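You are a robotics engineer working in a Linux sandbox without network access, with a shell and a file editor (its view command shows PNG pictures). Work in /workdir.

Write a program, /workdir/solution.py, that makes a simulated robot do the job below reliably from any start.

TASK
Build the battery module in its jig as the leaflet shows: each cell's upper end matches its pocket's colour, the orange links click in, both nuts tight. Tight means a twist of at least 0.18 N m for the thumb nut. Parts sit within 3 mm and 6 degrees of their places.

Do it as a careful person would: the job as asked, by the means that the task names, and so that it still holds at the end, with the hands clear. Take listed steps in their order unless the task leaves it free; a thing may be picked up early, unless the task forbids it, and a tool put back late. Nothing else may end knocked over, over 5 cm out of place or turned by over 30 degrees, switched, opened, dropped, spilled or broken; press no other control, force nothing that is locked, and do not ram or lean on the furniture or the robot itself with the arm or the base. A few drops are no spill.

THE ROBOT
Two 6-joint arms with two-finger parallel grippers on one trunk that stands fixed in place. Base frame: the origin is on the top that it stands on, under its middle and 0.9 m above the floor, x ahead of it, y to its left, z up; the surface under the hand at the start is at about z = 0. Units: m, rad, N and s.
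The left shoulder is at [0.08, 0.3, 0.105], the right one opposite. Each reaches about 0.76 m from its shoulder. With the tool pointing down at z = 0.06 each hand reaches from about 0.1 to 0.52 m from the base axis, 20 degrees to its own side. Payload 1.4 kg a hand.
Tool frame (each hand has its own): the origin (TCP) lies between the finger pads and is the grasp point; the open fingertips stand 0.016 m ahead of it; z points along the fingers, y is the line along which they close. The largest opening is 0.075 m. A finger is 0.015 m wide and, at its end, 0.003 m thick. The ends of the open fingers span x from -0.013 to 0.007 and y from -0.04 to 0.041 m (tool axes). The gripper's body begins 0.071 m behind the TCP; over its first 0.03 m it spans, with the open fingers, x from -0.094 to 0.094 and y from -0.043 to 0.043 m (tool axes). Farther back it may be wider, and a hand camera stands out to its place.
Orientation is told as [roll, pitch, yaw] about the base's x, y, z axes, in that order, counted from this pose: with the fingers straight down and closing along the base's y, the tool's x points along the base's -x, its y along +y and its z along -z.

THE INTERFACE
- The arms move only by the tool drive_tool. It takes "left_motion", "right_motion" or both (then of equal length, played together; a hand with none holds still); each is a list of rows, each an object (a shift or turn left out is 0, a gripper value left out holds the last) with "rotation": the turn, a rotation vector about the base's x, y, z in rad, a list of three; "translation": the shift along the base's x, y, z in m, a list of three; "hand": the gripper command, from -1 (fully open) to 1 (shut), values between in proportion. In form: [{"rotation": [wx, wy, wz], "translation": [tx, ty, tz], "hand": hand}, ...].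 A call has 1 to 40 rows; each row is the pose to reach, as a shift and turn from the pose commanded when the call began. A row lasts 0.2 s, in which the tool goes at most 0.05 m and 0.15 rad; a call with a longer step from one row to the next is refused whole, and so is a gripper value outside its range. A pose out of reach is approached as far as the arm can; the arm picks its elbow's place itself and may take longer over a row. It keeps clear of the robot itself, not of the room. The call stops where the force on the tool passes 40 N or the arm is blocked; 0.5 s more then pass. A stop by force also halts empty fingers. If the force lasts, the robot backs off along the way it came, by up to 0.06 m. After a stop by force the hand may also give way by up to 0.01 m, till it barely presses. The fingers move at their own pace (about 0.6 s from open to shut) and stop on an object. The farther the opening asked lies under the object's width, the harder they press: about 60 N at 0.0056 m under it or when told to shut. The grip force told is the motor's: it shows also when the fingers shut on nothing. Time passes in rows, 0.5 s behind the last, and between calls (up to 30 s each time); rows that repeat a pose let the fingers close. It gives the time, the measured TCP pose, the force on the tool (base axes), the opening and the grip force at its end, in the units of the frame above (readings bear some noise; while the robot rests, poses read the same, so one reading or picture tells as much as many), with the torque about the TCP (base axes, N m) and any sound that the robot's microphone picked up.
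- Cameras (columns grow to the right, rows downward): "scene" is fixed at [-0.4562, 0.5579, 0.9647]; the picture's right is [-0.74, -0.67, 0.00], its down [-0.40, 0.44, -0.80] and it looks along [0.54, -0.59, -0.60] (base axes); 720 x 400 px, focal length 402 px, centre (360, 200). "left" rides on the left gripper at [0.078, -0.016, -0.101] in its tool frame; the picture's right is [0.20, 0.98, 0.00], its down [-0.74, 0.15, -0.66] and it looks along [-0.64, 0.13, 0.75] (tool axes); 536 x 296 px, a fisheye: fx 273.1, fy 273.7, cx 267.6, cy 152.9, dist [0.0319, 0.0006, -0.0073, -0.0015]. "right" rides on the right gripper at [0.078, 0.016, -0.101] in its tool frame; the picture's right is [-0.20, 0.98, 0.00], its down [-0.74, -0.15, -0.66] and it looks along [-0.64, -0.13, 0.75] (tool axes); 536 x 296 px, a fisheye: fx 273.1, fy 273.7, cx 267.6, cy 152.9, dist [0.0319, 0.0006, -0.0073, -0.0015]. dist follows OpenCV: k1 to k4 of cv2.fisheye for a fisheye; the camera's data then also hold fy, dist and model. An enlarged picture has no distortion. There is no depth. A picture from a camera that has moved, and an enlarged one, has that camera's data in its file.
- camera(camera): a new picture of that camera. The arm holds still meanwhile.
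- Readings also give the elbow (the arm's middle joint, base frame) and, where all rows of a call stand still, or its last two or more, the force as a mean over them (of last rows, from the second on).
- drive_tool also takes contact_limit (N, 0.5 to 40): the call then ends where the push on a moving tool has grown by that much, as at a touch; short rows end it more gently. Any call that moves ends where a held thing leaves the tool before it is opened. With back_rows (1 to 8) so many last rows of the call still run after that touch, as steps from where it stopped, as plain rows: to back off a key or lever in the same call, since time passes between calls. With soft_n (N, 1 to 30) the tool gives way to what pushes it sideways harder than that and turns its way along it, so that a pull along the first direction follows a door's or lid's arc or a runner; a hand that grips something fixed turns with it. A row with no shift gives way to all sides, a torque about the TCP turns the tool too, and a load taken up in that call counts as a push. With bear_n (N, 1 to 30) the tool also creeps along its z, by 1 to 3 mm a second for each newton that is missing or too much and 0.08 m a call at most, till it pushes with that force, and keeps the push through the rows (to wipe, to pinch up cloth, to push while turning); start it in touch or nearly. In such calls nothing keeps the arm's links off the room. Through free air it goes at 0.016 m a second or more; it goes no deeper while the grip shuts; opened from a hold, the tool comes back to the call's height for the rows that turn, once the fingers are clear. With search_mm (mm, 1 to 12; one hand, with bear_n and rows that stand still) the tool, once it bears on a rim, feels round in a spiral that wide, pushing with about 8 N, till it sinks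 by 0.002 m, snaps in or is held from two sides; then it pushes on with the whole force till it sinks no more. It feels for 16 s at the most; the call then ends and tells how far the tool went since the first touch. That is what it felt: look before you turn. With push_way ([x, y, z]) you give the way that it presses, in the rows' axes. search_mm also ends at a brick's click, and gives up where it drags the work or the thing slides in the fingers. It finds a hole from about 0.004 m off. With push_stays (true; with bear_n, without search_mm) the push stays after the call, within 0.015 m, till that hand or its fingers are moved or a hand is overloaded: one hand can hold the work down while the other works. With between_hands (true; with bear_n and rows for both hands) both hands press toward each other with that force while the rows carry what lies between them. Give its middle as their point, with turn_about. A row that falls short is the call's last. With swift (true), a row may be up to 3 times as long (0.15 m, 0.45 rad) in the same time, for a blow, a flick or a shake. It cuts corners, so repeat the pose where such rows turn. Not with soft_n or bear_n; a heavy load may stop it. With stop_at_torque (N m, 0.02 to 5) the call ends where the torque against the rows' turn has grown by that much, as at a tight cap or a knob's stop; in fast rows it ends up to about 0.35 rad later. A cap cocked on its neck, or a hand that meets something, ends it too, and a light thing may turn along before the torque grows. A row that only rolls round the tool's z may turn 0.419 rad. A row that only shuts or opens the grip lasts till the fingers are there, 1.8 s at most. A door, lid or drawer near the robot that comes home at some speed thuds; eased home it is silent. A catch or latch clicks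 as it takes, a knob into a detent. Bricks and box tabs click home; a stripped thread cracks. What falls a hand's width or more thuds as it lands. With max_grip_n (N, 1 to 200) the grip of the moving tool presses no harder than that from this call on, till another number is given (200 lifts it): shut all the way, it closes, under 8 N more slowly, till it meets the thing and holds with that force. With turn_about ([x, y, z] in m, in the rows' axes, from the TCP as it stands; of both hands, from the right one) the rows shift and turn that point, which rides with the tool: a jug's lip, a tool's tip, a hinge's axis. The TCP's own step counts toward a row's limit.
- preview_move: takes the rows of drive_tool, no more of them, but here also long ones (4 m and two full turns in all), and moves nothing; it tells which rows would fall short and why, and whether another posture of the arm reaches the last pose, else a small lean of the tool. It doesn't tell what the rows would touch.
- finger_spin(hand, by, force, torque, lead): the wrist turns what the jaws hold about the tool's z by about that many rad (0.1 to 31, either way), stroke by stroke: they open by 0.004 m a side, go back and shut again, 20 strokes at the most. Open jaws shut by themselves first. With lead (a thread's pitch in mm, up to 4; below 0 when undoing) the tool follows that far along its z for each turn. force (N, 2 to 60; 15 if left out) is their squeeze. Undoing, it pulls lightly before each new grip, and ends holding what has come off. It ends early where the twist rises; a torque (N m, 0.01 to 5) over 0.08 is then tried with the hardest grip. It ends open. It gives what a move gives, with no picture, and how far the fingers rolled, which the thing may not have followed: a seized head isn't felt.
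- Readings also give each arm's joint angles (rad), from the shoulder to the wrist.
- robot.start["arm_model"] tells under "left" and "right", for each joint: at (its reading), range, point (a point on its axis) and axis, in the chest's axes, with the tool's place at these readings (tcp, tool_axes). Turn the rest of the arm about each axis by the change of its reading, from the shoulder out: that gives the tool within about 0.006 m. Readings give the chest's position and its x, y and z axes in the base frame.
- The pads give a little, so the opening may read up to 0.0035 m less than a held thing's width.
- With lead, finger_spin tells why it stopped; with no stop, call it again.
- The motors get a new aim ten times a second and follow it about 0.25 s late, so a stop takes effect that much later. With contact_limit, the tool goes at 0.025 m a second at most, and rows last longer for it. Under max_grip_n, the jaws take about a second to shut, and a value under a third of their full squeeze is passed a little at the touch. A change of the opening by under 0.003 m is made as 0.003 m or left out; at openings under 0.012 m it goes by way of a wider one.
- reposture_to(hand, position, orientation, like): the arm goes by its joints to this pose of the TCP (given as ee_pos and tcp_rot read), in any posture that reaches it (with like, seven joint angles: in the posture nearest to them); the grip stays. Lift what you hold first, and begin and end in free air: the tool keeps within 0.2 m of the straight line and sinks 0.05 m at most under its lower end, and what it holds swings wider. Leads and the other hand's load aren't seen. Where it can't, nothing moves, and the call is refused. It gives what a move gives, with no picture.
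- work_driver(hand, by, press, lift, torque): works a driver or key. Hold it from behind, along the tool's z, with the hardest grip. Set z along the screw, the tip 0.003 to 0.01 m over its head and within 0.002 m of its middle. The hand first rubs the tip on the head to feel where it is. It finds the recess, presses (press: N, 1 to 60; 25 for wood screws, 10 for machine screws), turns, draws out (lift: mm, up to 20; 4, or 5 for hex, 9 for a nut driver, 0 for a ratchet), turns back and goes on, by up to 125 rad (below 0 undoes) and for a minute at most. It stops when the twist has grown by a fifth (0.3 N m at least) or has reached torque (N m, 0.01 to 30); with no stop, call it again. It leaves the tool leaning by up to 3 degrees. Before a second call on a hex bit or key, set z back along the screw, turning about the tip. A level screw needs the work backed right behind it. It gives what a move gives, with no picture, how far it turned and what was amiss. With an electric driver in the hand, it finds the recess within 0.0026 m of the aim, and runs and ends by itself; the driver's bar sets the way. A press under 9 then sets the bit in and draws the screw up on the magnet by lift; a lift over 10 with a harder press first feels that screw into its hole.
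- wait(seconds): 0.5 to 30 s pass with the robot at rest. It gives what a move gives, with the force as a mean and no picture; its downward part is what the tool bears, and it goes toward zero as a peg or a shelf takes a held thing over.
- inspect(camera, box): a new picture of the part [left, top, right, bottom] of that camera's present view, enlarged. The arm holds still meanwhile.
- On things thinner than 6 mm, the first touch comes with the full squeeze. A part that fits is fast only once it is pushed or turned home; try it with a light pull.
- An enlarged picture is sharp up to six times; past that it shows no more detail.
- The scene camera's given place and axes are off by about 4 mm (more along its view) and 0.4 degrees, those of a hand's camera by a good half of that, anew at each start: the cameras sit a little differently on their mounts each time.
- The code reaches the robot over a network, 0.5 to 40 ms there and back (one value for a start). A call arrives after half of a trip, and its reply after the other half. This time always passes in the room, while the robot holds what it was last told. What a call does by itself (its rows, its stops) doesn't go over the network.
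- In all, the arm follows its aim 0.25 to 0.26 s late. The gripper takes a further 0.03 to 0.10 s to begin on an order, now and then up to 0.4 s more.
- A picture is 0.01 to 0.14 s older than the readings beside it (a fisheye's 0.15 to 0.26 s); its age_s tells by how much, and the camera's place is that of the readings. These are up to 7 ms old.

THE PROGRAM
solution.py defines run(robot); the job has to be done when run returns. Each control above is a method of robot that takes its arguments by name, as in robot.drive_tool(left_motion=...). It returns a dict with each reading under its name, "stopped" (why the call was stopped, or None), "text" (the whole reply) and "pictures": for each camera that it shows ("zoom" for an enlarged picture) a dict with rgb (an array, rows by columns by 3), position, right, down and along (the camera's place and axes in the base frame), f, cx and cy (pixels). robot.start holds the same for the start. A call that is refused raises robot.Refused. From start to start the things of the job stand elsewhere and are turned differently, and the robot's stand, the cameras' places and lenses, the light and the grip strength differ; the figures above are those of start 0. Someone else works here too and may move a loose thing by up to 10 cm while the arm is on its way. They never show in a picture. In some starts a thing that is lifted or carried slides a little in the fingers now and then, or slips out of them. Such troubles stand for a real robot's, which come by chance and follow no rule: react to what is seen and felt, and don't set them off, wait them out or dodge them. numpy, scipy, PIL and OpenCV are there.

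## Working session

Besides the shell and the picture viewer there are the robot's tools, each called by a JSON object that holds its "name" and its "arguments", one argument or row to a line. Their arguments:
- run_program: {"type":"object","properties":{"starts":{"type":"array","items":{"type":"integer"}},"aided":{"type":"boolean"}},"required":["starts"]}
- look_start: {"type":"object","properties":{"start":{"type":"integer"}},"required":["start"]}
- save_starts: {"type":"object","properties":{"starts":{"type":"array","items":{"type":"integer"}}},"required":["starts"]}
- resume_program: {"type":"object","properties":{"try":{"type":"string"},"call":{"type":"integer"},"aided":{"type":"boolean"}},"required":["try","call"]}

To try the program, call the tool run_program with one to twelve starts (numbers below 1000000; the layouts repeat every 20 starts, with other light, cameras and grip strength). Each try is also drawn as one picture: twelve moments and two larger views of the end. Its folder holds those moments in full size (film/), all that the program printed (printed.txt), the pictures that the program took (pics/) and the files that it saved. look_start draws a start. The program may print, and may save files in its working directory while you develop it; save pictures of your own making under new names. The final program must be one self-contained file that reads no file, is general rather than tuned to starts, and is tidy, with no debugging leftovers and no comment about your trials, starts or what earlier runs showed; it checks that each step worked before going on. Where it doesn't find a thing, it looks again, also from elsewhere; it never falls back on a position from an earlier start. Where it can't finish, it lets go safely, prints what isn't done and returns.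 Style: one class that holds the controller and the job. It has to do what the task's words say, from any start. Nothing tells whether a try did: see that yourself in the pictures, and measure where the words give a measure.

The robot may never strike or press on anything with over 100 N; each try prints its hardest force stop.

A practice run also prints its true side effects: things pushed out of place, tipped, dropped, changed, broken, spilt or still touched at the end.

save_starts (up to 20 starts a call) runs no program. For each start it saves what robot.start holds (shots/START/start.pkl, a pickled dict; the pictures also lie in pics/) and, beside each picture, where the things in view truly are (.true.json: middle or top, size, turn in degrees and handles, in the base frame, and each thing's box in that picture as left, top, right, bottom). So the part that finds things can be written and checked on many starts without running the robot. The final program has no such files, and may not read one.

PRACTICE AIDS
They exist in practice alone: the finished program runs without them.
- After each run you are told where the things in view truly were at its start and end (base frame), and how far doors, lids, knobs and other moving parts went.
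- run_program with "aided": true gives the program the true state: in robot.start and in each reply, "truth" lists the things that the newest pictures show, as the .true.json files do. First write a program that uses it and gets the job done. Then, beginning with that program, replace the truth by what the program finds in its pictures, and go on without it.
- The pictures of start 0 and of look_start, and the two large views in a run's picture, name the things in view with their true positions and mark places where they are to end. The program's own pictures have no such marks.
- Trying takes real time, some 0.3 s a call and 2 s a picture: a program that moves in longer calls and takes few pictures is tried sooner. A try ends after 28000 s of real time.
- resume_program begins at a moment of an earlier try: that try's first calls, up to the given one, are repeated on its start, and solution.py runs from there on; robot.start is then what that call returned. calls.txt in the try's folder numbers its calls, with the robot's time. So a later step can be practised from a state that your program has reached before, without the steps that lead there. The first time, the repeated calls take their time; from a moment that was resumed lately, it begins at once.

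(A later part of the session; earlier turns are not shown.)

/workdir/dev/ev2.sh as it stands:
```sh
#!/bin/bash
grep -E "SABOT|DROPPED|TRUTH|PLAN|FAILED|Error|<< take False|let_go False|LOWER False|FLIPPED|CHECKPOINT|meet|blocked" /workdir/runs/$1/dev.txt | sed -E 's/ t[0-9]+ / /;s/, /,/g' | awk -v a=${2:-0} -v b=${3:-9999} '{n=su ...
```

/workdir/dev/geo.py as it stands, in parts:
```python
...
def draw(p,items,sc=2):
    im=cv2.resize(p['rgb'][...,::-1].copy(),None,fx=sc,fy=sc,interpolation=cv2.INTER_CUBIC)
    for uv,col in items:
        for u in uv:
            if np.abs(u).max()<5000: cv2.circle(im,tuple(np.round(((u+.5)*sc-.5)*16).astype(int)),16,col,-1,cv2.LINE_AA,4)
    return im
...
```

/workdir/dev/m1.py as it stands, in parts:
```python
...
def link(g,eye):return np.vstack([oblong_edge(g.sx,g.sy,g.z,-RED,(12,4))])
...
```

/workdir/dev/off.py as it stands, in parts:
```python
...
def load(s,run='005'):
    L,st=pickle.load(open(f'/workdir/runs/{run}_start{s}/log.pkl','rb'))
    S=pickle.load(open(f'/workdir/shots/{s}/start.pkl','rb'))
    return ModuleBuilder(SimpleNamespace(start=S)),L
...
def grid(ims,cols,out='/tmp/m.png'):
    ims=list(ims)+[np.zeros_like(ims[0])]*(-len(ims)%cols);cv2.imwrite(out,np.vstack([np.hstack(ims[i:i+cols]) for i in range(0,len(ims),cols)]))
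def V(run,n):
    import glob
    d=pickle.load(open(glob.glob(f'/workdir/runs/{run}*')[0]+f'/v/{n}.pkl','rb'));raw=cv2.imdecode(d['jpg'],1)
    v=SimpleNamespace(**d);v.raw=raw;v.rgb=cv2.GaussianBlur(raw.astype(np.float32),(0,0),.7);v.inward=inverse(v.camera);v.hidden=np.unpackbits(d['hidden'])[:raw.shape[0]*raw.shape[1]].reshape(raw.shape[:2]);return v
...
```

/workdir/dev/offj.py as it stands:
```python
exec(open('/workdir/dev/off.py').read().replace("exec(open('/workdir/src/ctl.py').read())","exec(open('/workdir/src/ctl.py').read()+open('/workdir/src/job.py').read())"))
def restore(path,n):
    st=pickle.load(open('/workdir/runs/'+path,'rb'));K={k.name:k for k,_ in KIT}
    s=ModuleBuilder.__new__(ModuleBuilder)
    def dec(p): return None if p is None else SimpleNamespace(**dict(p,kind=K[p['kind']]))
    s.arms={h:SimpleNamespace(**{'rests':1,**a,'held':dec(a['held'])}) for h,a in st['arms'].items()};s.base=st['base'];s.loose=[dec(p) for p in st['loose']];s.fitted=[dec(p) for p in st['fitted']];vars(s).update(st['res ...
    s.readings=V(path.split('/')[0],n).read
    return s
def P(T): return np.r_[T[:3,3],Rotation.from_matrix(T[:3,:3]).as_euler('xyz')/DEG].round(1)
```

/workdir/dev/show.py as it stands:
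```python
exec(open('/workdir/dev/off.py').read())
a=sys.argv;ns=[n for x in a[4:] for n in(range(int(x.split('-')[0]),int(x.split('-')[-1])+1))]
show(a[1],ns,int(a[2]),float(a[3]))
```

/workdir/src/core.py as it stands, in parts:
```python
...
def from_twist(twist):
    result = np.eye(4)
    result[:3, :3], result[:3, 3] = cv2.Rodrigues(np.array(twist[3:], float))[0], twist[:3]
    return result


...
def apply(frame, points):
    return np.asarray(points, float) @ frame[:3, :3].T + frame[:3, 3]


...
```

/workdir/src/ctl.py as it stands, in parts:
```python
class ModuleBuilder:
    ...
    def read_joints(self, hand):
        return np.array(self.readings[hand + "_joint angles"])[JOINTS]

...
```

```bash
cd /workdir; grep -E "^\[(17[1-9]|18[0-9]|19[0-9]|20[0-9]|21[0-5]) " runs/042_start1/dev.txt | cut -c1-330; grep -h "blocked" runs/042_*/dev.txt | sed -E 's/.*stopped in/stopped in/' | cut -c1-200 | sort | uniq -c | sort -rn | head -20
```

```text
[171 t240 p46]     r 6 [247.8 -55.1  57.1] [-0.1  0.7 95.2] slack [0.2 0.5 2.8] [ 0.5 -0.3 -0.1] F [0.5, -0.6, 0.2]  w 39.5 0.0   
[171 t240 p46] << set_down 
[171 t240 p46] << shift 
[171 t240 p46] >> survey 
[171 t240 p46] << survey 
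[171 t240 p46] TRUTH []
[171 t240 p46] PLAN thumb nut [248, -54, 25, 180, 0, 110] ('left', [256, -51, 29, 0, 40, 20], ([242, -56, 26, 97, 0, 110], [239, -57, 36, 0, -43, 20])) 0.0
[171 t240 p46] >> shift thumb nut left
[171 t240 p46] >> take left thumb nut
[172 t241 p46]     r 4 [248.1 -55.9 107.4] [ 0.2  0.9 95.3] slack [-0.3  0.8  1.8] [ 0.2 -0.3 -0.1] F [0.9, 0.5, -1.1]  w 39.5 0.1   
[173 t245 p46]     r 16 [ 249.4 -380.   168.2] [-0.2  0.3 22.6] slack [ 0.6 -0.1 -0.1] [ 0.3 -0.2 -0.1] F [-0.5, 0.2, -1.1]  w 39.5 0.0   
[174 t250 p46]     l 20 [255.9 -48.9 145.4] [-3.1 -0.6 20.5] slack [ 0.4 -1.9 -1.5] [ 0.1  0.2 -0.1] F [-0.7, 1.3, -0.8]  w 74.9 0.0   
[176 t250 p48]   fit right_way_up 63 0.97 d [-0.1  0.1  0.6] [-0.  -0.  -0.1]
[177 t250 p49]   fit right_way_up 55 0.72 d [-1.1 -0.6 -0.1] [ 0.  -0.  -0.3]
[177 t250 p49] noticed lin(295,-209,1) lin(294,-132,1) lin(295,-170,1) thu(232,-185,1) thu(248,-58,13)ASTRAY[-180, 0, 0]
[178 t256 p49]     l 8 [281.7 -47.4  70.9] [-9.3 35.1 15. ] slack [ 0.9  2.5 -7.7] [0.5 1.1 0.3] F [-2.9, 0.1, 1.3]  w 33.5 0.0   
[179 t257 p49]     l 2 [283.5 -44.9  63.7] [-8.6 36.1 15.5] slack [ 0.   2.6 -8.3] [0.7 1.  0.4] F [-2.9, -0.1, 2.0]  w 33.5 0.2   
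[180 t257 p50]   fit track 63 0.83 d [-1.9  1.8  1.2] [-0.   0.   1.1]
[181 t258 p50]     l 4 [269.  -48.4  57.4] [-4.5 38.  18.5] slack [-1.4  0.8 -9.6] [0.9 1.  0.4] F [-2.5, 0.9, 2.1]  w 33.5 0.0   
[182 t259 p50]     l 2 [265.3 -48.7  55.6] [-3.4 38.3 19.2] slack [0. 0. 0.] [0. 0. 0.] F [1.0, 0.0, 0.4]  w 33.5 0.1  stopped in row 2 (left hand): the arm was blocked; the commanded pose is now the measured one 
[183 t260 p50]     l 2 [267.  -49.9  53.6] [-4.  38.  18.9] slack [ 0.6  2.4 -5.9] [0.6 0.9 0.2] F [-0.3, -0.6, 2.0]  w 33.5 0.1   
[184 t260 p51]   fit track 63 0.83 d [ 0.3 -0.7  1.1] [0. 0. 0.]
[185 t261 p51]     l 4 [253.5 -56.8  39.8] [-1.7 39.2 19.7] slack [ 0.7  3.  -8.4] [1.  1.2 0.7] F [-3.5, 0.7, 2.3]  w 33.5 0.1   
[186 t262 p51]     l 2 [253.5 -57.5  36.6] [-1.5 39.5 20.2] slack [  1.2   6.8 -13.7] [1.9 2.2 1. ] F [-4.1, 0.5, 3.1]  w 33.5 0.1   
[187 t263 p51]     l 2 [254.  -56.9  34.3] [-1.1 39.8 20.7] slack [  1.4  10.  -16.9] [2.6 2.7 1.1] F [-1.8, -1.7, 3.6]  w 33.5 0.0   
[188 t263 p52]   fit track 58 0.83 d [0.7 0.3 0.8] [ 0.  0. -0.]
[189 t264 p52]     l 2 [254.  -56.1  33.7] [-0.9 39.7 20.6] slack [  2.2  12.7 -18.5] [3.2 3.3 1.4] F [-4.1, -0.4, 4.2]  w 33.5 0.0   
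[190 t265 p52]     l 2 [254.3 -54.4  33.3] [-0.  39.6 21.2] slack [  2.6  13.7 -19.8] [3.1 3.8 1.7] F [-4.5, -1.1, 5.2]  w 33.5 0.1   
[191 t266 p52]     l 2 [254.3 -54.2  33.5] [ 0.  39.7 21.2] slack [  3.1  14.5 -21.2] [3.  4.1 2.1] F [-5.8, -0.6, 5.8]  w 33.5 0.0   
[192 t268 p52]     l 2 [254.4 -54.2  33.6] [-0.  39.7 21.1] slack [  3.   14.5 -21.3] [3.  4.1 2.1] F [-8.0, -0.3, 5.1]  w 24.2 28.4 {'max_grip_n': 30}  
[193 t269 p52]     l 6 [252.9 -53.4  57.2] [-2.4 38.6 19.6] slack [ 1.4 -0.7  6.2] [-0.7 -0.6  0.2] F [0.4, -0.4, -0.5]  w 24.2 29.0   
[193 t269 p52] << take True
[193 t269 p52] >> set_down left
[194 t271 p52]     l 6 [253.1 -53.4 157. ] [-19.7  32.3  10.7] slack [-0.8  0.   5.4] [-0.6  0.5  0. ] F [-0.3, -0.9, -1.9]  w 24.2 28.7   
[195 t275 p52]     l 14 [239.1 -58.9 158.6] [-10.6 -41.9  26.6] slack [-1.1  1.2  1.4] [ 0.2 -0.   0.3] F [0.9, -1.5, -0.5]  w 24.2 28.6   
[196 t275 p53]   fit gauge 40 0.65 d [ 0.7 -0.3  0.9] [ 0.9 -2.7 -0.2]
[196 t275 p53] noticed lin(300,-133,2)
[197 t279 p53]     l 6 [237.6 -56.6  50.3] [  0.4 -40.8  20.5] slack [-0.3 -0.8 -0.5] [0.1 0.3 0.1] F [-1.3, 1.2, 0.2]  w 24.2 28.5   
[198 t280 p53]     l 6 [237.8 -57.5  38.6] [  0.3 -41.   20.4] slack [-0.5  0.1 -7.8] [0.  0.5 0.2] F [-0.7, -4.0, 4.0]  w 24.2 28.6   
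[199 t280 p54]   fit gauge 48 0.77 d [-0.6 -0.3 -0. ] [-0.6  1.9  0.3]
[200 t282 p54]     l 2 [237.3 -57.8  38.8] [  0.2 -41.2  20.3] slack [ 0.   0.4 -8. ] [0.1 0.7 0.4] F [-0.1, -0.6, 0.3]  w 39.0 0.1   
[201 t284 p54]     l 6 [236.9 -56.5  66.3] [  0.8 -41.5  20.2] slack [ 0.4 -1.3  2.5] [-0.5  0.2 -0.3] F [-0.3, -0.2, -0.4]  w 39.0 0.2   
[201 t284 p54] << set_down 
[201 t284 p54] << shift 
[201 t284 p54] >> survey 
[201 t284 p54] << survey 
[201 t284 p54] TRUTH []
[201 t284 p54] PLAN thumb nut [242, -57, 25, 90, 0, 110] ('left', [256, -51, 35, 0, 40, 20], ([247, -55, 14, 7, 0, 110], [240, -57, 29, 0, -43, 20])) 0.0
[201 t284 p54] >> shift thumb nut left
[201 t284 p54] >> take left thumb nut
[202 t285 p54]     l 5 [238.  -56.8 148.8] [ -8.1 -40.6  25.8] slack [-1.   0.4  2.8] [-0.3  0.1 -0.3] F [-0.4, -0.6, -0.1]  w 39.0 0.0   
[203 t288 p54]     l 9 [255.3 -50.2 145.1] [-2.8 -1.  20.9] slack [ 0.2 -1.2 -1.3] [-0.4  0.5 -0.4] F [-0.9, 0.8, -0.8]  w 74.9 0.1   
[205 t288 p56]   fit right_way_up 62 0.94 d [-0.   0.   0.6] [-0.  -0.  -0.1]
[205 t288 p56] noticed lin(295,-170,1) lin(295,-132,1) lin(296,-209,0) thu(232,-185,1) thu(241,-54,14)ASTRAY[90, 0, 109]
[206 t293 p56]     l 9 [282.6 -42.   76.8] [-11.3  34.   12.2] slack [ 1.   2.7 -6.1] [0.4 1.1 0.7] F [-1.9, -0.1, 2.2]  w 34.1 0.2   
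[207 t294 p56]     l 2 [284.5 -40.   70.5] [-11.1  34.9  12.9] slack [ 0.1  3.5 -6.1] [0.9 1.3 0.7] F [-0.6, -1.5, 2.0]  w 34.1 0.0   
[208 t295 p56]     l 2 [283.6 -39.   69.4] [-10.7  35.1  13.2] slack [ 0.   3.3 -4.9] [1.1 1.2 0.7] F [-0.4, -1.1, 1.6]  w 34.1 0.0   
[209 t295 p57]   fit track 46 0.84 d [-1.9  0.9 -0.2] [-0.1  0.5  2.1]
[210 t297 p57]     l 5 [269.  -43.6  61.7] [-6.2 38.  16.9] slack [-0.6  1.7 -7.9] [1.  1.2 0.6] F [-0.9, 1.0, 1.2]  w 34.1 0.0   
[211 t298 p57]     l 2 [266.9 -44.2  56.3] [-5.1 38.3 17.9] slack [  0.7   4.  -10.6] [1.2 1.8 0.8] F [-1.3, -0.6, 2.7]  w 34.1 0.1   
[212 t298 p57]     l 2 [267.1 -43.7  54.4] [-5.2 38.8 18. ] slack [  1.8   5.9 -11.4] [1.7 2.  0.9] F [-2.6, 0.2, 3.0]  w 34.1 0.0   
[213 t298 p58]   fit track 42 0.75 d [ 0.5 -0.1  1.5] [-0.1  0.4  0.7]
[214 t299 p58]     l 4 [262.8 -44.2  54.1] [-4.2 39.5 18.4] slack [0. 0. 0.] [0. 0. 0.] F [-0.5, -0.7, 0.5]  w 34.1 0.0  stopped in row 2 (left hand): the arm was blocked; the commanded pose is now the measured one 
[215 t302 p58]     l 12 [257.4 -49.7 140.3] [-2.8 -0.4 18.8] slack [-2.3  0.5  3.6] [-0.1 -0.2  0.2] F [-0.5, 1.2, -1.4]  w 34.1 0.0   
[215 t302 p58] << take False
[215 t302 p58] << shift 
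[215 t302 p58] >> survey 
      4 stopped in row 2 (left hand): the arm was blocked; the commanded pose is now the measured one 
      3 stopped in row 3 (left hand): the arm was blocked; the commanded pose is now the measured one 
      2 stopped in row 9 (right hand): the arm was blocked; the commanded pose is now the measured one 
      2 stopped in row 9 (right hand): the arm was blocked (hand on something outside); the commanded pose is now the measured one 
      2 stopped in row 8 (right hand): the arm was blocked (hand on something outside); the commanded pose is now the measured one 
      2 stopped in row 2 (right hand): the arm was blocked; the commanded pose is now the measured one 
      1 stopped in row 4 (right hand): the arm was blocked; the commanded pose is now the measured one 
      1 stopped in row 4 (right hand): the arm was blocked (forearm on something outside); the commanded pose is now the measured one 
      1 stopped in row 3 (right hand): the arm was blocked; the commanded pose is now the measured one 
      1 stopped in row 2 (left hand): the arm was blocked (forearm on something outside); the commanded pose is now the measured one 
      1 stopped in row 16 (right hand): the arm was blocked (hand on something outside); the commanded pose is now the measured one 
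```

```bash
cd /workdir; python3 - <<'E'
exec(open('/workdir/dev/offj.py').read())
b=restore('042_start1/ck_141.pkl',52)
def piv(h,q):
    arm,frame,out=b.arms[h],np.eye(4),[]
    for axis,pivot,angle in zip(arm.axes,arm.pivots,q-arm.home):
        out.append(apply(frame,pivot));link=from_twist(np.r_[pivot,angle*axis]);link[:3,3]-=link[:3,:3]@pivot;frame=frame@link
    return np.array(out).round(),(frame@arm.tool)[:3,3].round()
for n in (49,51,56):
    b.readings=V('042_start1',n).read;q=b.read_joints('left');print(q,*piv('left',q))
print(b.arms['left'].limits.T)
import json,glob
for t in json.load(open('/workdir/shots/1/pics/000_scene.true.json'))['things'] if os.path.exists('/workdir/shots/1/pics/000_scene.true.json') and isinstance(json.load(open('/workdir/shots/1/pics/000_scene.true.json')),dict) else json.load(open(glob.glob('/workdir/shots/1/**/*scene*.true.json',recursive=True)[0])):
    if not any(w in t['name'] for w in('cell','link','nut')) or 'rack' in t['name']: print(t['name'],t.get('centre'),t.get('size'),t.get('yaw'))
E
grep -h "blocked (" runs/042_*/dev.txt | cut -c1-200; grep -c blocked runs/032*/dev.txt;  grep -E "^\[[0-9]+ t[0-9]+ p[0-9]+\]     l" runs/032*/dev.txt | awk '{s=$0} / (3[5-9]|4[0-9])\.[0-9]? +[0-9.-]+\] slack/' | head -8 | cut -c1-170
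```

```text
[-0.27 -0.12  1.76  1.46  1.56 -0.67] [[ 60. 300.  64.]
 [ 79. 305. 105.]
 [ 50. 297. 367.]
 [290. 362. 408.]
 [330. 373. 335.]
 [293. 363. 299.]] [257. 379. 166.]
[-0.27 -0.12  1.76  1.46  1.56 -0.67] [[ 60. 300.  64.]
 [ 79. 305. 105.]
 [ 50. 297. 367.]
 [290. 362. 409.]
 [330. 373. 336.]
 [293. 363. 299.]] [258. 379. 167.]
[0.99 0.53 1.02 1.5  1.55 1.32] [[ 60. 300.  64.]
 [ 71. 283. 105.]
 [145. 172. 333.]
 [279. -32. 397.]
 [304. -70. 327.]
 [284. -41. 288.]] [246. -67. 158.]
[[-2.55 -1.51  0.85 -1.51  0.06 -2.03]
 [ 2.99  2.03  3.02  1.51  3.08  2.03]]
protection board [0.386, 0.329, 0.023] [0.176, 0.044, 0.022] -90.0
module lid [0.382, -0.214, 0.026] [0.19, 0.06, 0.027] -90.0
[324 t518 p98]     l 2 [248.4 -55.   41.8] [-2.8 40.1 16.2] slack [0. 0. 0.] [0. 0. 0.] F [-0.3, -0.7, 0.1]  w 34.1 0.0  stopped in row 2 (left hand): the arm was blocked (forearm on something outside
[88 t129 p32]     r 4 [282.4 -31.9  53.5] [  2.6  38.5 -14.1] slack [0. 0. 0.] [0. 0. 0.] F [0.9, -0.3, 0.4]  w 35.0 0.0  stopped in row 4 (right hand): the arm was blocked (forearm on something outsi
[97 t156 p35]     r 16 [ 455.  -209.1  170.8] [-16.    1.3  97.7] slack [0. 0. 0.] [0. 0. 0.] F [0.7, -0.9, -0.7]  w 74.9 0.2  stopped in row 16 (right hand): the arm was blocked (hand on something ou
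[98 t158 p35]     r 8 [ 454.7 -209.7  173.3] [-16.2   1.8  98.2] slack [0. 0. 0.] [0. 0. 0.] F [-1.4, -1.0, -1.0]  w 74.9 0.2  stopped in row 8 (right hand): the arm was blocked (hand on something out
[99 t160 p35]     r 8 [ 458.4 -210.1  176. ] [-18.1   1.3  96.3] slack [0. 0. 0.] [0. 0. 0.] F [-3.5, -1.1, -3.4]  w 74.9 0.1  stopped in row 8 (right hand): the arm was blocked (hand on something out
[100 t162 p35]     r 9 [ 456.3 -212.5  177.1] [-17.7   1.8  97.4] slack [0. 0. 0.] [0. 0. 0.] F [-4.3, -1.7, -3.4]  w 74.9 0.0  stopped in row 9 (right hand): the arm was blocked (hand on something ou
[101 t165 p35]     r 9 [ 455.4 -214.5  178.5] [-17.5   1.8  97.1] slack [0. 0. 0.] [0. 0. 0.] F [-2.1, -1.6, -1.7]  w 74.9 0.3  stopped in row 9 (right hand): the arm was blocked (hand on something ou
0
```

```bash
cd /workdir; sed -i "s#glob.glob(f'/workdir/runs/{run}\*')\[0\]#sorted(glob.glob(f'/workdir/runs/{run}*'))[0]#" dev/off.py; cat > /tmp/p1.py <<'E'
exec(open('/workdir/dev/offj.py').read())
def piv(b,h,q):
    arm,frame,out=b.arms[h],np.eye(4),[]
    for axis,pivot,angle in zip(arm.axes,arm.pivots,q-arm.home):
        out.append(apply(frame,pivot));link=from_twist(np.r_[pivot,angle*axis]);link[:3,3]-=link[:3,:3]@pivot;frame=frame@link
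    return np.array(out).round()[2:].tolist(),(frame@arm.tool)[:3,3].round()
E
python3 - <<'E'
exec(open('/tmp/p1.py').read())
b=restore('042_start1/ck_141.pkl',52)
for n in (49,50,51,56,57):
    v=V('042_start1',n);b.readings=v.read;q=b.read_joints('left');print(q,*piv(b,'left',q))
print([(t['name'],t['centre'],t['size'],t.get('tilt')) for t in v.truth if 'cell' not in t['name']])
import glob
seen={}
for f in glob.glob('/workdir/runs/039_start1/v/*.pkl'):
    for t in pickle.load(open(f,'rb'))['truth'] or []: seen[t['name']]=t
for k,t in seen.items(): print(k,t['centre'],t['size'],t.get('yaw'),t.get('tilt'))
E
dev/ev2.sh 042_start31 0 110; grep -E "^\[(8[4-9]|9[0-7]) " runs/042_start31/dev.txt | cut -c1-200
```

```text
[0.69 0.84 1.12 1.46 0.95 0.96] [[227.0, 161.0, 280.0], [419.0, 2.0, 242.0], [432.0, -9.0, 160.0], [384.0, 5.0, 143.0]] [279. -45.  67.]
[0.72 0.85 1.16 1.46 0.95 1.01] [[224.0, 155.0, 278.0], [409.0, -9.0, 227.0], [419.0, -18.0, 145.0], [371.0, -2.0, 130.0]] [263. -49.  58.]
[0.75 0.89 1.19 1.42 0.93 1.04] [[224.0, 146.0, 271.0], [402.0, -21.0, 203.0], [410.0, -28.0, 120.0], [361.0, -12.0, 107.0]] [250. -57.  38.]
[0.68 0.81 1.15 1.45 0.96 0.92] [[224.0, 167.0, 287.0], [417.0, 10.0, 249.0], [432.0, -2.0, 167.0], [383.0, 11.0, 149.0]] [280. -39.  73.]
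[0.71 0.84 1.19 1.45 0.94 0.98] [[224.0, 159.0, 281.0], [411.0, -2.0, 226.0], [421.0, -10.0, 143.0], [372.0, 4.0, 129.0]] [263. -44.  58.]
[('protection board', [0.386, 0.329, 0.023], [0.176, 0.044, 0.022], 0), ('module lid', [0.382, -0.214, 0.026], [0.19, 0.06, 0.027], 0)]
module cell [0.239, 0.099, 0.05] [0.018, 0.018, 0.065] -1.0 180
upper cell holder [0.256, 0.128, 0.08] [0.19, 0.06, 0.012] -90.0 0
protection board [0.256, 0.127, 0.097] [0.176, 0.044, 0.022] -90.0 0
module lid [0.256, 0.128, 0.1] [0.19, 0.06, 0.027] -90.0 0
cell link [0.256, 0.128, 0.089] [0.019, 0.052, 0.013] -89.0 0
[59 p26] CHECKPOINT survey
[82 p32]     r 10 [303.4 -37.9  74.7] [  6.2  32.4 -12.1] slack [0. 0. 0.] [0. 0. 0.] F [-0.2,-0.2,0.0]  w 35.0 0.1  stopped in row 9 (right hand): the arm was blocked; t
[88 p32]     r 4 [282.4 -31.9  53.5] [  2.6  38.5 -14.1] slack [0. 0. 0.] [0. 0. 0.] F [0.9,-0.3,0.4]  w 35.0 0.0  stopped in row 4 (right hand): the arm was blocked (for
[90 p32] << take False
[90 p32] FLIPPED
[90 p32] CHECKPOINT 90
[97 p35]     r 16 [ 455.  -209.1  170.8] [-16.    1.3  97.7] slack [0. 0. 0.] [0. 0. 0.] F [0.7,-0.9,-0.7]  w 74.9 0.2  stopped in row 16 (right hand): the arm was blocke
[98 p35]     r 8 [ 454.7 -209.7  173.3] [-16.2   1.8  98.2] slack [0. 0. 0.] [0. 0. 0.] F [-1.4,-1.0,-1.0]  w 74.9 0.2  stopped in row 8 (right hand): the arm was blocked
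[99 p35]     r 8 [ 458.4 -210.1  176. ] [-18.1   1.3  96.3] slack [0. 0. 0.] [0. 0. 0.] F [-3.5,-1.1,-3.4]  w 74.9 0.1  stopped in row 8 (right hand): the arm was blocked
[100 p35]     r 9 [ 456.3 -212.5  177.1] [-17.7   1.8  97.4] slack [0. 0. 0.] [0. 0. 0.] F [-4.3,-1.7,-3.4]  w 74.9 0.0  stopped in row 9 (right hand): the arm was blocke
[101 p35]     r 9 [ 455.4 -214.5  178.5] [-17.5   1.8  97.1] slack [0. 0. 0.] [0. 0. 0.] F [-2.1,-1.6,-1.7]  w 74.9 0.3  stopped in row 9 (right hand): the arm was blocke
[101 p35] FAILED Traceback (most recent call last):
    raise RuntimeError(f"the {hand} hand does not get where it is sent")
RuntimeError: the right hand does not get where it is sent
[102 p35] CHECKPOINT 102
    raise RuntimeError(f"no {kind.name} could be taken")
RuntimeError: no red cell could be taken
[84 t125 p32]     r 2 [307.2 -37.4  62.6] [  6.6  34.6 -11.8] slack [-0.6 -1.9 -5.2] [-1.   1.5 -0.3] F [-2.5, 0.0, 0.6]  w 35.0 0.1   
[85 t126 p32]     r 4 [296.6 -34.   54.7] [  4.2  36.6 -12.9] slack [-4.2 -0.8 -8.3] [-1.   1.8 -0.1] F [0.0, -0.6, 2.3]  w 35.0 0.0   
[86 t127 p32]     r 2 [295.  -33.3  54. ] [  4.1  36.9 -13. ] slack [ -6.7  -2.3 -15.7] [-2.   3.3 -0.2] F [-1.2, -1.2, 4.0]  w 35.0 0.0   
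[87 t128 p32]     r 2 [294.2 -33.2  53.1] [  3.6  37.1 -13.7] slack [ -8.5  -4.  -22.3] [-2.7  4.5  0.1] F [-3.5, -0.9, 6.3]  w 35.0 0.1   
[88 t129 p32]     r 4 [282.4 -31.9  53.5] [  2.6  38.5 -14.1] slack [0. 0. 0.] [0. 0. 0.] F [0.9, -0.3, 0.4]  w 35.0 0.0  stopped in row 4 (right hand): the arm was blocked (forearm on something outsi
[89 t133 p32]     r 14 [279.  -30.2 162.9] [  1.4  -0.3 -15.1] slack [-0.7 -0.6  5. ] [-0.2 -0.1 -0.3] F [0.0, 0.2, -0.6]  w 35.0 0.0   
[90 t134 p32]     r 3 [278.1 -30.7 169. ] [  1.1  -0.6 -15.6] slack [ 0.3 -0.2 -1.1] [0.2 0.1 0.2] F [-0.9, -1.1, -2.0]  w 35.0 0.0   
[90 t134 p32] << take False
[90 t134 p32] << shift 
[90 t134 p32] FLIPPED
[90 t134 p32] CHECKPOINT 90
[90 t134 p32] >> survey 
[91 t138 p32]     r 18 [ 414.1 -202.1  167.6] [-1.6 -0.8 89.9] slack [-1.1 -1.6  0.3] [-0.3 -0.2  0.1] F [0.3, 0.6, 0.9]  w 74.9 0.0   
[92 t138 p33] noticed lin(303,-210,-0) lin(303,-248,-0) lin(302,-173,-1) lin(302,-135,-1) lid(398,-215,-2)
[93 t144 p33]     r 16 [ 404.7 -231.6  168.4] [ 0.4 -2.5  0.7] slack [ 2.7 -0.4 -0.5] [ 0.2 -0.7 -0.7] F [-0.4, 0.7, -0.1]  w 74.9 0.0   
[94 t144 p34] noticed lid(396,-215,-3)
[95 t149 p34]     r 9 [ 416.5 -220.6  169.1] [-2.  -3.5 44.6] slack [-0.5  1.7 -1.3] [-0.3  0.2  0.4] F [-1.6, -0.4, -0.6]  w 74.9 0.0   
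[96 t149 p35] noticed lin(299,-134,-0) lin(300,-209,-1) lid(397,-213,-3)
[97 t156 p35]     r 16 [ 455.  -209.1  170.8] [-16.    1.3  97.7] slack [0. 0. 0.] [0. 0. 0.] F [0.7, -0.9, -0.7]  w 74.9 0.2  stopped in row 16 (right hand): the arm was blocked (hand on something ou
```

```bash
cd /workdir; for s in 6 9; do echo == $s; dev/ev2.sh 042_start$s 40 2000 150 | grep -v "TRUTH\|CHECKP"; done
```

```text
== 6
[74 p26] << take False
[74 p26] FLIPPED
[113 p41] SABOTAGE thumb nut 2 9 set_down
[131 p49] << take False
[145 p54] SABOTAGE thumb nut 2 10 take
[164 p62] << take False
[179 p67] SABOTAGE thumb nut 2 22 set_down
[198 p72] SABOTAGE red cell 0 15 insert_cell
[219 p80] << take False
[228 p83] PLAN red cell [287,247,39,91,0,152] None 0.2
[257 p89] PLAN red cell [287,247,39,91,0,152] None 0.1
[268 p92] SABOTAGE red cell 4 16 insert_cell
[285 p98] PLAN red cell [287,247,39,91,0,152] None 0.1
[289 p100] << take False
[300 p104] PLAN red cell [287,247,38,90,0,153] None 0.1
[300 p104] PLAN red cell [315,199,16,90,0,2] None 0.1
[324 p110] PLAN red cell [290,245,32,93,0,151] None 0.1
[324 p110] PLAN red cell [315,199,16,90,0,2] None 0.1
[336 p113] SABOTAGE red cell 1 16 insert_cell
[353 p119] PLAN red cell [290,245,32,93,0,151] None 0.1
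[353 p119] PLAN red cell [315,199,16,90,0,2] None 0.1
[357 p121] << take False
[368 p125] PLAN red cell [288,247,38,90,0,154] None 0.1
[368 p125] PLAN red cell [313,192,9,88,0,3] None 0.1
[368 p125] PLAN red cell [290,363,16,26,-3,-1] ('left',[287,341,72,-3,4,89],None) 0.1
[391 p132] PLAN red cell [288,247,37,90,0,153] None 0.1
[391 p132] PLAN red cell [313,192,9,88,0,3] None 0.1
[414 p138] PLAN red cell [288,247,37,90,0,153] None 0.1
[414 p138] PLAN red cell [313,192,9,88,0,3] None 0.1
[414 p138] FAILED Traceback (most recent call last):
== 9
[71 p26]     r 2 [264.2 -36.7  50.1] [ 4.  35.6  2.1] slack [0. 0. 0.] [0. 0. 0.] F [1.1,1.2,-0.4]  w 35.5 0.0  stopped in row 2 (right hand): the arm
[75 p26]     r 2 [252.5 -33.4  40.6] [ 2.1 37.9  1.6] slack [0. 0. 0.] [0. 0. 0.] F [2.6,1.7,1.0]  w 35.5 0.0  stopped in row 2 (right hand): the arm 
[76 p26] << take False
[76 p26] FLIPPED
[117 p40] SABOTAGE thumb nut 0 9 set_down
[135 p48] << take False
[151 p53] SABOTAGE thumb nut 0 22 set_down
[168 p61] << take False
[184 p66] SABOTAGE thumb nut 1 22 set_down
[209 p74] SABOTAGE red cell 0 14 insert_cell
[232 p84] << take False
[243 p89] PLAN red cell [271,279,41,109,1,-79] ('left',[222,269,34,1,-4,11],([218,-65,21,90,0,90],[267,-65,30,0,15,180])) 0.1
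[268 p97] PLAN red cell [218,-68,21,90,0,90] ('right',[276,-68,30,0,35,0],([270,-68,12,0,0,90],[261,-68,69,0,-55,0])) 0.0
[286 p102] << take False
[291 p105] PLAN red cell [219,-69,22,89,0,91] ('right',[276,-68,32,0,34,1],([270,-68,12,0,0,91],[262,-68,69,0,-55,1])) 0.0
[305 p110]     r 4 [284.8 -65.   52.9] [ 2.2 31.7  2. ] slack [0. 0. 0.] [0. 0. 0.] F [1.2,1.5,0.7]  w 26.7 0.0  stopped in row 3 (right hand): the ar
[306 p110] << take False
[311 p113] PLAN red cell [218,-69,23,90,0,91] ('right',[276,-68,32,0,35,1],([270,-68,12,0,0,91],[261,-68,69,0,-55,1])) 0.0
[327 p118] << take False
[332 p121] PLAN red cell [219,-85,24,90,0,91] ('left',[251,-84,34,0,0,-179],([218,-65,21,90,0,90],[250,-65,31,0,0,180])) 0.1
[360 p131] PLAN red cell [218,-66,21,90,0,90] None 0.2
[387 p137] PLAN red cell [218,-66,21,90,0,90] None 0.3
[398 p140] SABOTAGE red cell 1 16 insert_cell
[416 p147] PLAN red cell [219,-62,24,93,0,88] None 0.1
[421 p150] << take False
[434 p156] PLAN red cell [218,-60,20,92,0,90] None 0.1
[434 p156] PLAN red cell [311,312,35,94,0,145] None 0.1
[458 p162] PLAN red cell [218,-60,20,92,0,90] None 0.1
[458 p162] PLAN red cell [311,312,35,94,0,145] None 0.1
[473 p165] SABOTAGE red cell 4 16 insert_cell
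[491 p172] PLAN red cell [219,-63,24,92,0,89] None 0.1
[491 p172] PLAN red cell [311,312,35,94,0,145] None 0.1
[496 p175] << take False
[507 p180] PLAN red cell [218,-60,19,92,0,90] None 0.1
[507 p180] PLAN red cell [311,312,35,94,0,145] None 0.1
[507 p180] PLAN red cell [214,309,25,92,0,-168] None 0.4
[507 p180] FAILED Traceback (most recent call last):
```

```bash
cd /workdir; echo == 156; dev/ev2.sh 042_start156 100 2000 150 | grep -v "TRUTH\|CHECKP"; echo == 31;  dev/ev2.sh 042_start31 340 2000 150 | grep -v "TRUTH\|CHECKP"; echo == 114;  dev/ev2.sh 042_start114 500 2000 150 | grep -v "TRUTH\|CHECKP"; echo == 1;  dev/ev2.sh 042_start1 660 2000 150 | grep -v "TRUTH\|CHECKP"
```

```text
== 156
[116 p40] SABOTAGE thumb nut 2 9 set_down
[129 p45] PLAN thumb nut [240,2,25,-180,0,0] None 0.3
[129 p45] PLAN thumb nut [296,-63,138,121,0,180] ('right',[296,-57,147,0,1,90],([230,-67,25,90,0,110],[230,-67,36,0,-30,20])) 0.5
[135 p48] << take False
[135 p48] PLAN thumb nut [238,7,25,-180,0,0] ('right',[232,1,29,0,-39,45],([236,-65,25,180,0,50],[237,-74,29,0,-39,95])) 0.4
[152 p53] SABOTAGE thumb nut 0 11 set_down
[161 p56] PLAN thumb nut [235,8,18,176,-1,180] None 0.1
[161 p56] PLAN thumb nut [237,-64,25,180,0,110] ('left',[245,-61,29,0,40,20],([231,-66,26,97,0,110],[228,-67,36,0,-43,20])) 0.0
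[168 p60] << take False
[168 p60] PLAN thumb nut [237,1,25,-180,0,0] ('left',[233,-4,30,0,30,-135],([236,-65,25,180,0,-10],[231,-69,30,0,30,-145])) 0.4
[190 p67] PLAN thumb nut [236,-66,25,-180,0,110] ('left',[245,-63,29,0,40,20],([230,-68,26,97,0,110],[227,-69,36,0,-43,20])) 0.0
[204 p72]     l 4 [253.9 -61.3  49.5] [-1.1 39.4 18.5] slack [0. 0. 0.] [0. 0. 0.] F [1.1,-0.4,0.8]  w 35.0 0.1  stopped in row 2 (left hand): the arm
[205 p72] << take False
[210 p75] << take False
[210 p75] PLAN thumb nut [238,-67,25,180,0,105] ('left',[247,-65,29,0,40,15],([232,-69,26,97,0,105],[229,-70,36,0,-43,15])) 0.0
[239 p83] PLAN thumb nut [232,-71,25,90,0,105] ('left',[246,-67,35,0,40,15],([238,-69,14,7,0,105],[230,-71,29,0,-43,15])) 0.0
[253 p87]     l 2 [242.  -65.4  44. ] [-3.  39.3 12.7] slack [0. 0. 0.] [0. 0. 0.] F [0.4,-0.7,0.9]  w 35.0 0.0  stopped in row 2 (left hand): the arm
[307 p100] SABOTAGE thumb nut 3 10 take
[332 p108] SABOTAGE red cell 1 14 insert_cell
[355 p118] << take False
[377 p132] PLAN red cell [310,237,25,93,0,-1] None 0.1
[400 p138] PLAN red cell [310,237,25,93,0,-1] None 0.1
[413 p141] SABOTAGE red cell 2 16 insert_cell
[432 p148] PLAN red cell [310,237,25,93,0,-1] None 0.1
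[437 p151] << take False
[459 p165] PLAN red cell [310,237,25,93,0,-1] None 0.1
[459 p165] PLAN red cell [314,297,36,93,0,86] None 0.1
[489 p171] PLAN red cell [310,237,25,93,0,-1] None 0.1
[489 p171] PLAN red cell [314,297,36,93,0,86] None 0.1
[502 p174] SABOTAGE red cell 0 16 insert_cell
[521 p181] PLAN red cell [310,237,25,93,0,-1] None 0.1
[521 p181] PLAN red cell [314,297,36,93,0,86] None 0.1
[526 p184] << take False
[547 p197] PLAN red cell [310,237,25,93,0,-1] None 0.1
[547 p197] PLAN red cell [315,298,35,92,0,85] None 0.1
[547 p197] PLAN red cell [268,401,39,91,0,73] None 0.2
[547 p197] FAILED Traceback (most recent call last):
== 31
[345 p131] PLAN red cell [327,287,36,90,0,-174] None 0.1
[359 p134] SABOTAGE red cell 1 19 insert_cell
[378 p142] PLAN red cell [328,283,33,92,0,-174] None 0.1
[384 p146] << take False
[442 p179] PLAN red cell [324,284,41,93,0,-175] None 0.1
[442 p179] PLAN red cell [121,437,11,93,0,-5] None 0.4
[442 p179] FAILED Traceback (most recent call last):
== 114
[500 p187] PLAN red cell [321,236,21,90,0,90] None 0.1
[505 p190] << take False
[526 p203] PLAN red cell [321,236,21,90,0,90] None 0.2
[556 p209] PLAN red cell [321,236,21,90,0,90] None 0.2
[556 p209] FAILED Traceback (most recent call last):
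== 1
[680 p217] PLAN red cell [292,264,44,112,0,-77] None 0.2
[690 p220] SABOTAGE red cell 0 8 insert_cell
[708 p226] PLAN red cell [292,264,44,112,0,-77] None 0.1
[713 p229] << take False
[724 p234] PLAN red cell [291,264,46,115,3,-75] None 0.2
[737 p237] DROPPED {'thumb nut','red cell'} [285. 239. 225.]
[739 p238] PLAN red cell [291,264,46,115,3,-75] None 0.2
[739 p238] PLAN red cell [331,281,35,81,0,88] ('left',[380,279,53,0,-9,-2],([216,-55,21,90,0,90],[268,-55,31,0,0,0])) 0.2
[762 p246] PLAN red cell [291,264,46,115,3,-75] None 0.1
[762 p246] PLAN red cell [217,-62,21,90,0,90] ('right',[274,-61,30,0,35,0],([268,-61,12,0,0,90],[260,-61,69,0,-55,0])) 0.0
[791 p254] PLAN red cell [291,264,46,115,3,-75] None 0.1
[824 p262] PLAN red cell [291,264,46,115,3,-75] None 0.2
[824 p262] FAILED Traceback (most recent call last):
```

```bash
cd /workdir; grep -E "^\[(13[7-9]|14[01]|20[8-9]|21[01]) " runs/039_start156/dev.txt | cut -c1-150; grep -h DROPPED runs/02[3-7]*/dev.txt runs/03[45]*/dev.txt | cut -c1-100 | head -20; python3 dev/show.py 042_start156 4 0.85 131 164 196 110; cp /tmp/m.png /tmp/m1.png;  python3 - <<'E'
exec(open('/workdir/dev/offj.py').read())
ims=[]
for run,n in (('042_start156',194),('042_start156',118),('042_start6',121),('042_start6',127),('042_start9',175),('042_start114',190),('042_start1',229),('042_start31',146)):
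    v=V(run,n);v.rgb=v.raw;im=cv2.resize(draw(v,sc=1),(470,470));cv2.putText(im,f'{run} {n}',(3,14),0,.5,(0,255,255),1);ims.append(im)
grid(ims,4)
E
```

```text
[137 t168 p41]   fit track 48 1.0 d [-0.1 -0.8 -0.7] [0. 0. 0.]
[138 t169 p41]     l 2 [276.6 367.   70.9] [ -0.    0.2 -90.1] slack [-0.6 -0.2 -0.7] [-0.   0.2  0.1] F [-0.5, -0.2, 0.0]  w 31.9 0.1   
[139 t171 p41]     l 2 [276.2 366.8  69.8] [ -0.3  -0.  -89.9] slack [-0.3  0.   0.4] [ 0.2 -0.1 -0.1] F [-1.9, -0.1, -1.0]  w 17.2 28.1 {'max_grip_n'
[141 t174 p41]     l 3 [275.8 366.9 123.8] [ -0.7  -0.  -90. ] slack [0.9 0.1 1.2] [ 0.1 -0.4  0. ] F [0.3, 0.3, -1.3]  w 1.1 0.1   
[141 t174 p41] DROPPED {'red cell'} [276. 367. 124.]
[141 t174 p41] >> survey 
[208 t251 p57]   fit track 48 1.0 d [-0.2 -0.4 -1.1] [ 0.  -0.  -0.1]
[209 t253 p57]     l 2 [322.5 256.6  70.4] [ -0.1   0.1 -89.9] slack [ 1.1 -2.4  0.6] [-0.2 -0.2 -0.1] F [0.4, 0.0, 0.9]  w 17.2 27.8 {'max_grip_n': 3
[211 t256 p57]     l 3 [322.  260.3 123.2] [ -0.2   0.3 -89.9] slack [ 0.6 -1.   2.3] [ 0.1 -0.1  0. ] F [-0.5, 0.6, -0.7]  w 0.0 44.2   
[211 t256 p57] DROPPED {'blue cell', 'red cell'} [322. 260. 123.]
[211 t256 p57] >> survey 
[383 t471 p107] DROPPED {'red cell'} [242. -30. 213.]
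[796 t1157 p274] DROPPED {'red cell'} [237. -27. 217.]
```

```bash
cd /workdir; ls src dev runs | head -120; wc -l src/*.py
```

```text
dev:
T1.pkl
T2.pkl
a.py
cal.pkl
clean_038.py
det.py
err1.pkl
err1.py
err2.py
err3.py
ev.sh
ev2.sh
falsepos.py
fing.py
fing2.py
fing3.py
fing4.pkl
fing4.py
fing4b.pkl
fing4b.py
fing5.py
fing6.py
fit1.py
fit2.py
geo.py
head.py
lg.sh
m1.py
m2.py
off.py
offj.py
pics.py
seg.sh
shares.py
show.py
slides.py
src_024
src_026
src_033
src_036
src_037
steps.py
stray.py
sum.sh
t1.py
t2.py
t3.py
touch.py

runs:
002_start1
003_start0
004_start0
005_start1
005_start10
005_start12
005_start2
005_start3
005_start4
005_start5
005_start6
005_start7
005_start9
006_start4
006_start6
007_start2
008_start2
009_start2
010_start2
011_start2
012_start2
013_start2
014_start2
015_start2
016_start2
017_start2
018_start2
019_start2
020_start2
021_start2
022_start2
023_start0
023_start1
023_start3
023_start4
024_start1
024_start3
024_start4
024_start5
024_start6
024_start7
025_start28
025_start31
025_start33
026_start31
027_start114
027_start115
027_start116
027_start117
027_start118
027_start119
028_start117
029_start31
030_start31
031_start31
032_start31
033_start31
034_start120
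034_start121
034_start122
034_start123
035_start124
036_start125
036_start126
036_start127
036_start128
036_start129
036_start130
036_start131
  611 src/core.py
  253 src/ctl.py
  116 src/devtail.py
   39 src/drop.py
  667 src/job.py
    4 src/tail.py
   29 src/x1.py
    2 src/x2.py
   24 src/x3.py
    7 src/x4.py
    2 src/x5.py
   33 src/x6.py
   19 src/x7.py
   52 src/x8.py
 1858 total
```

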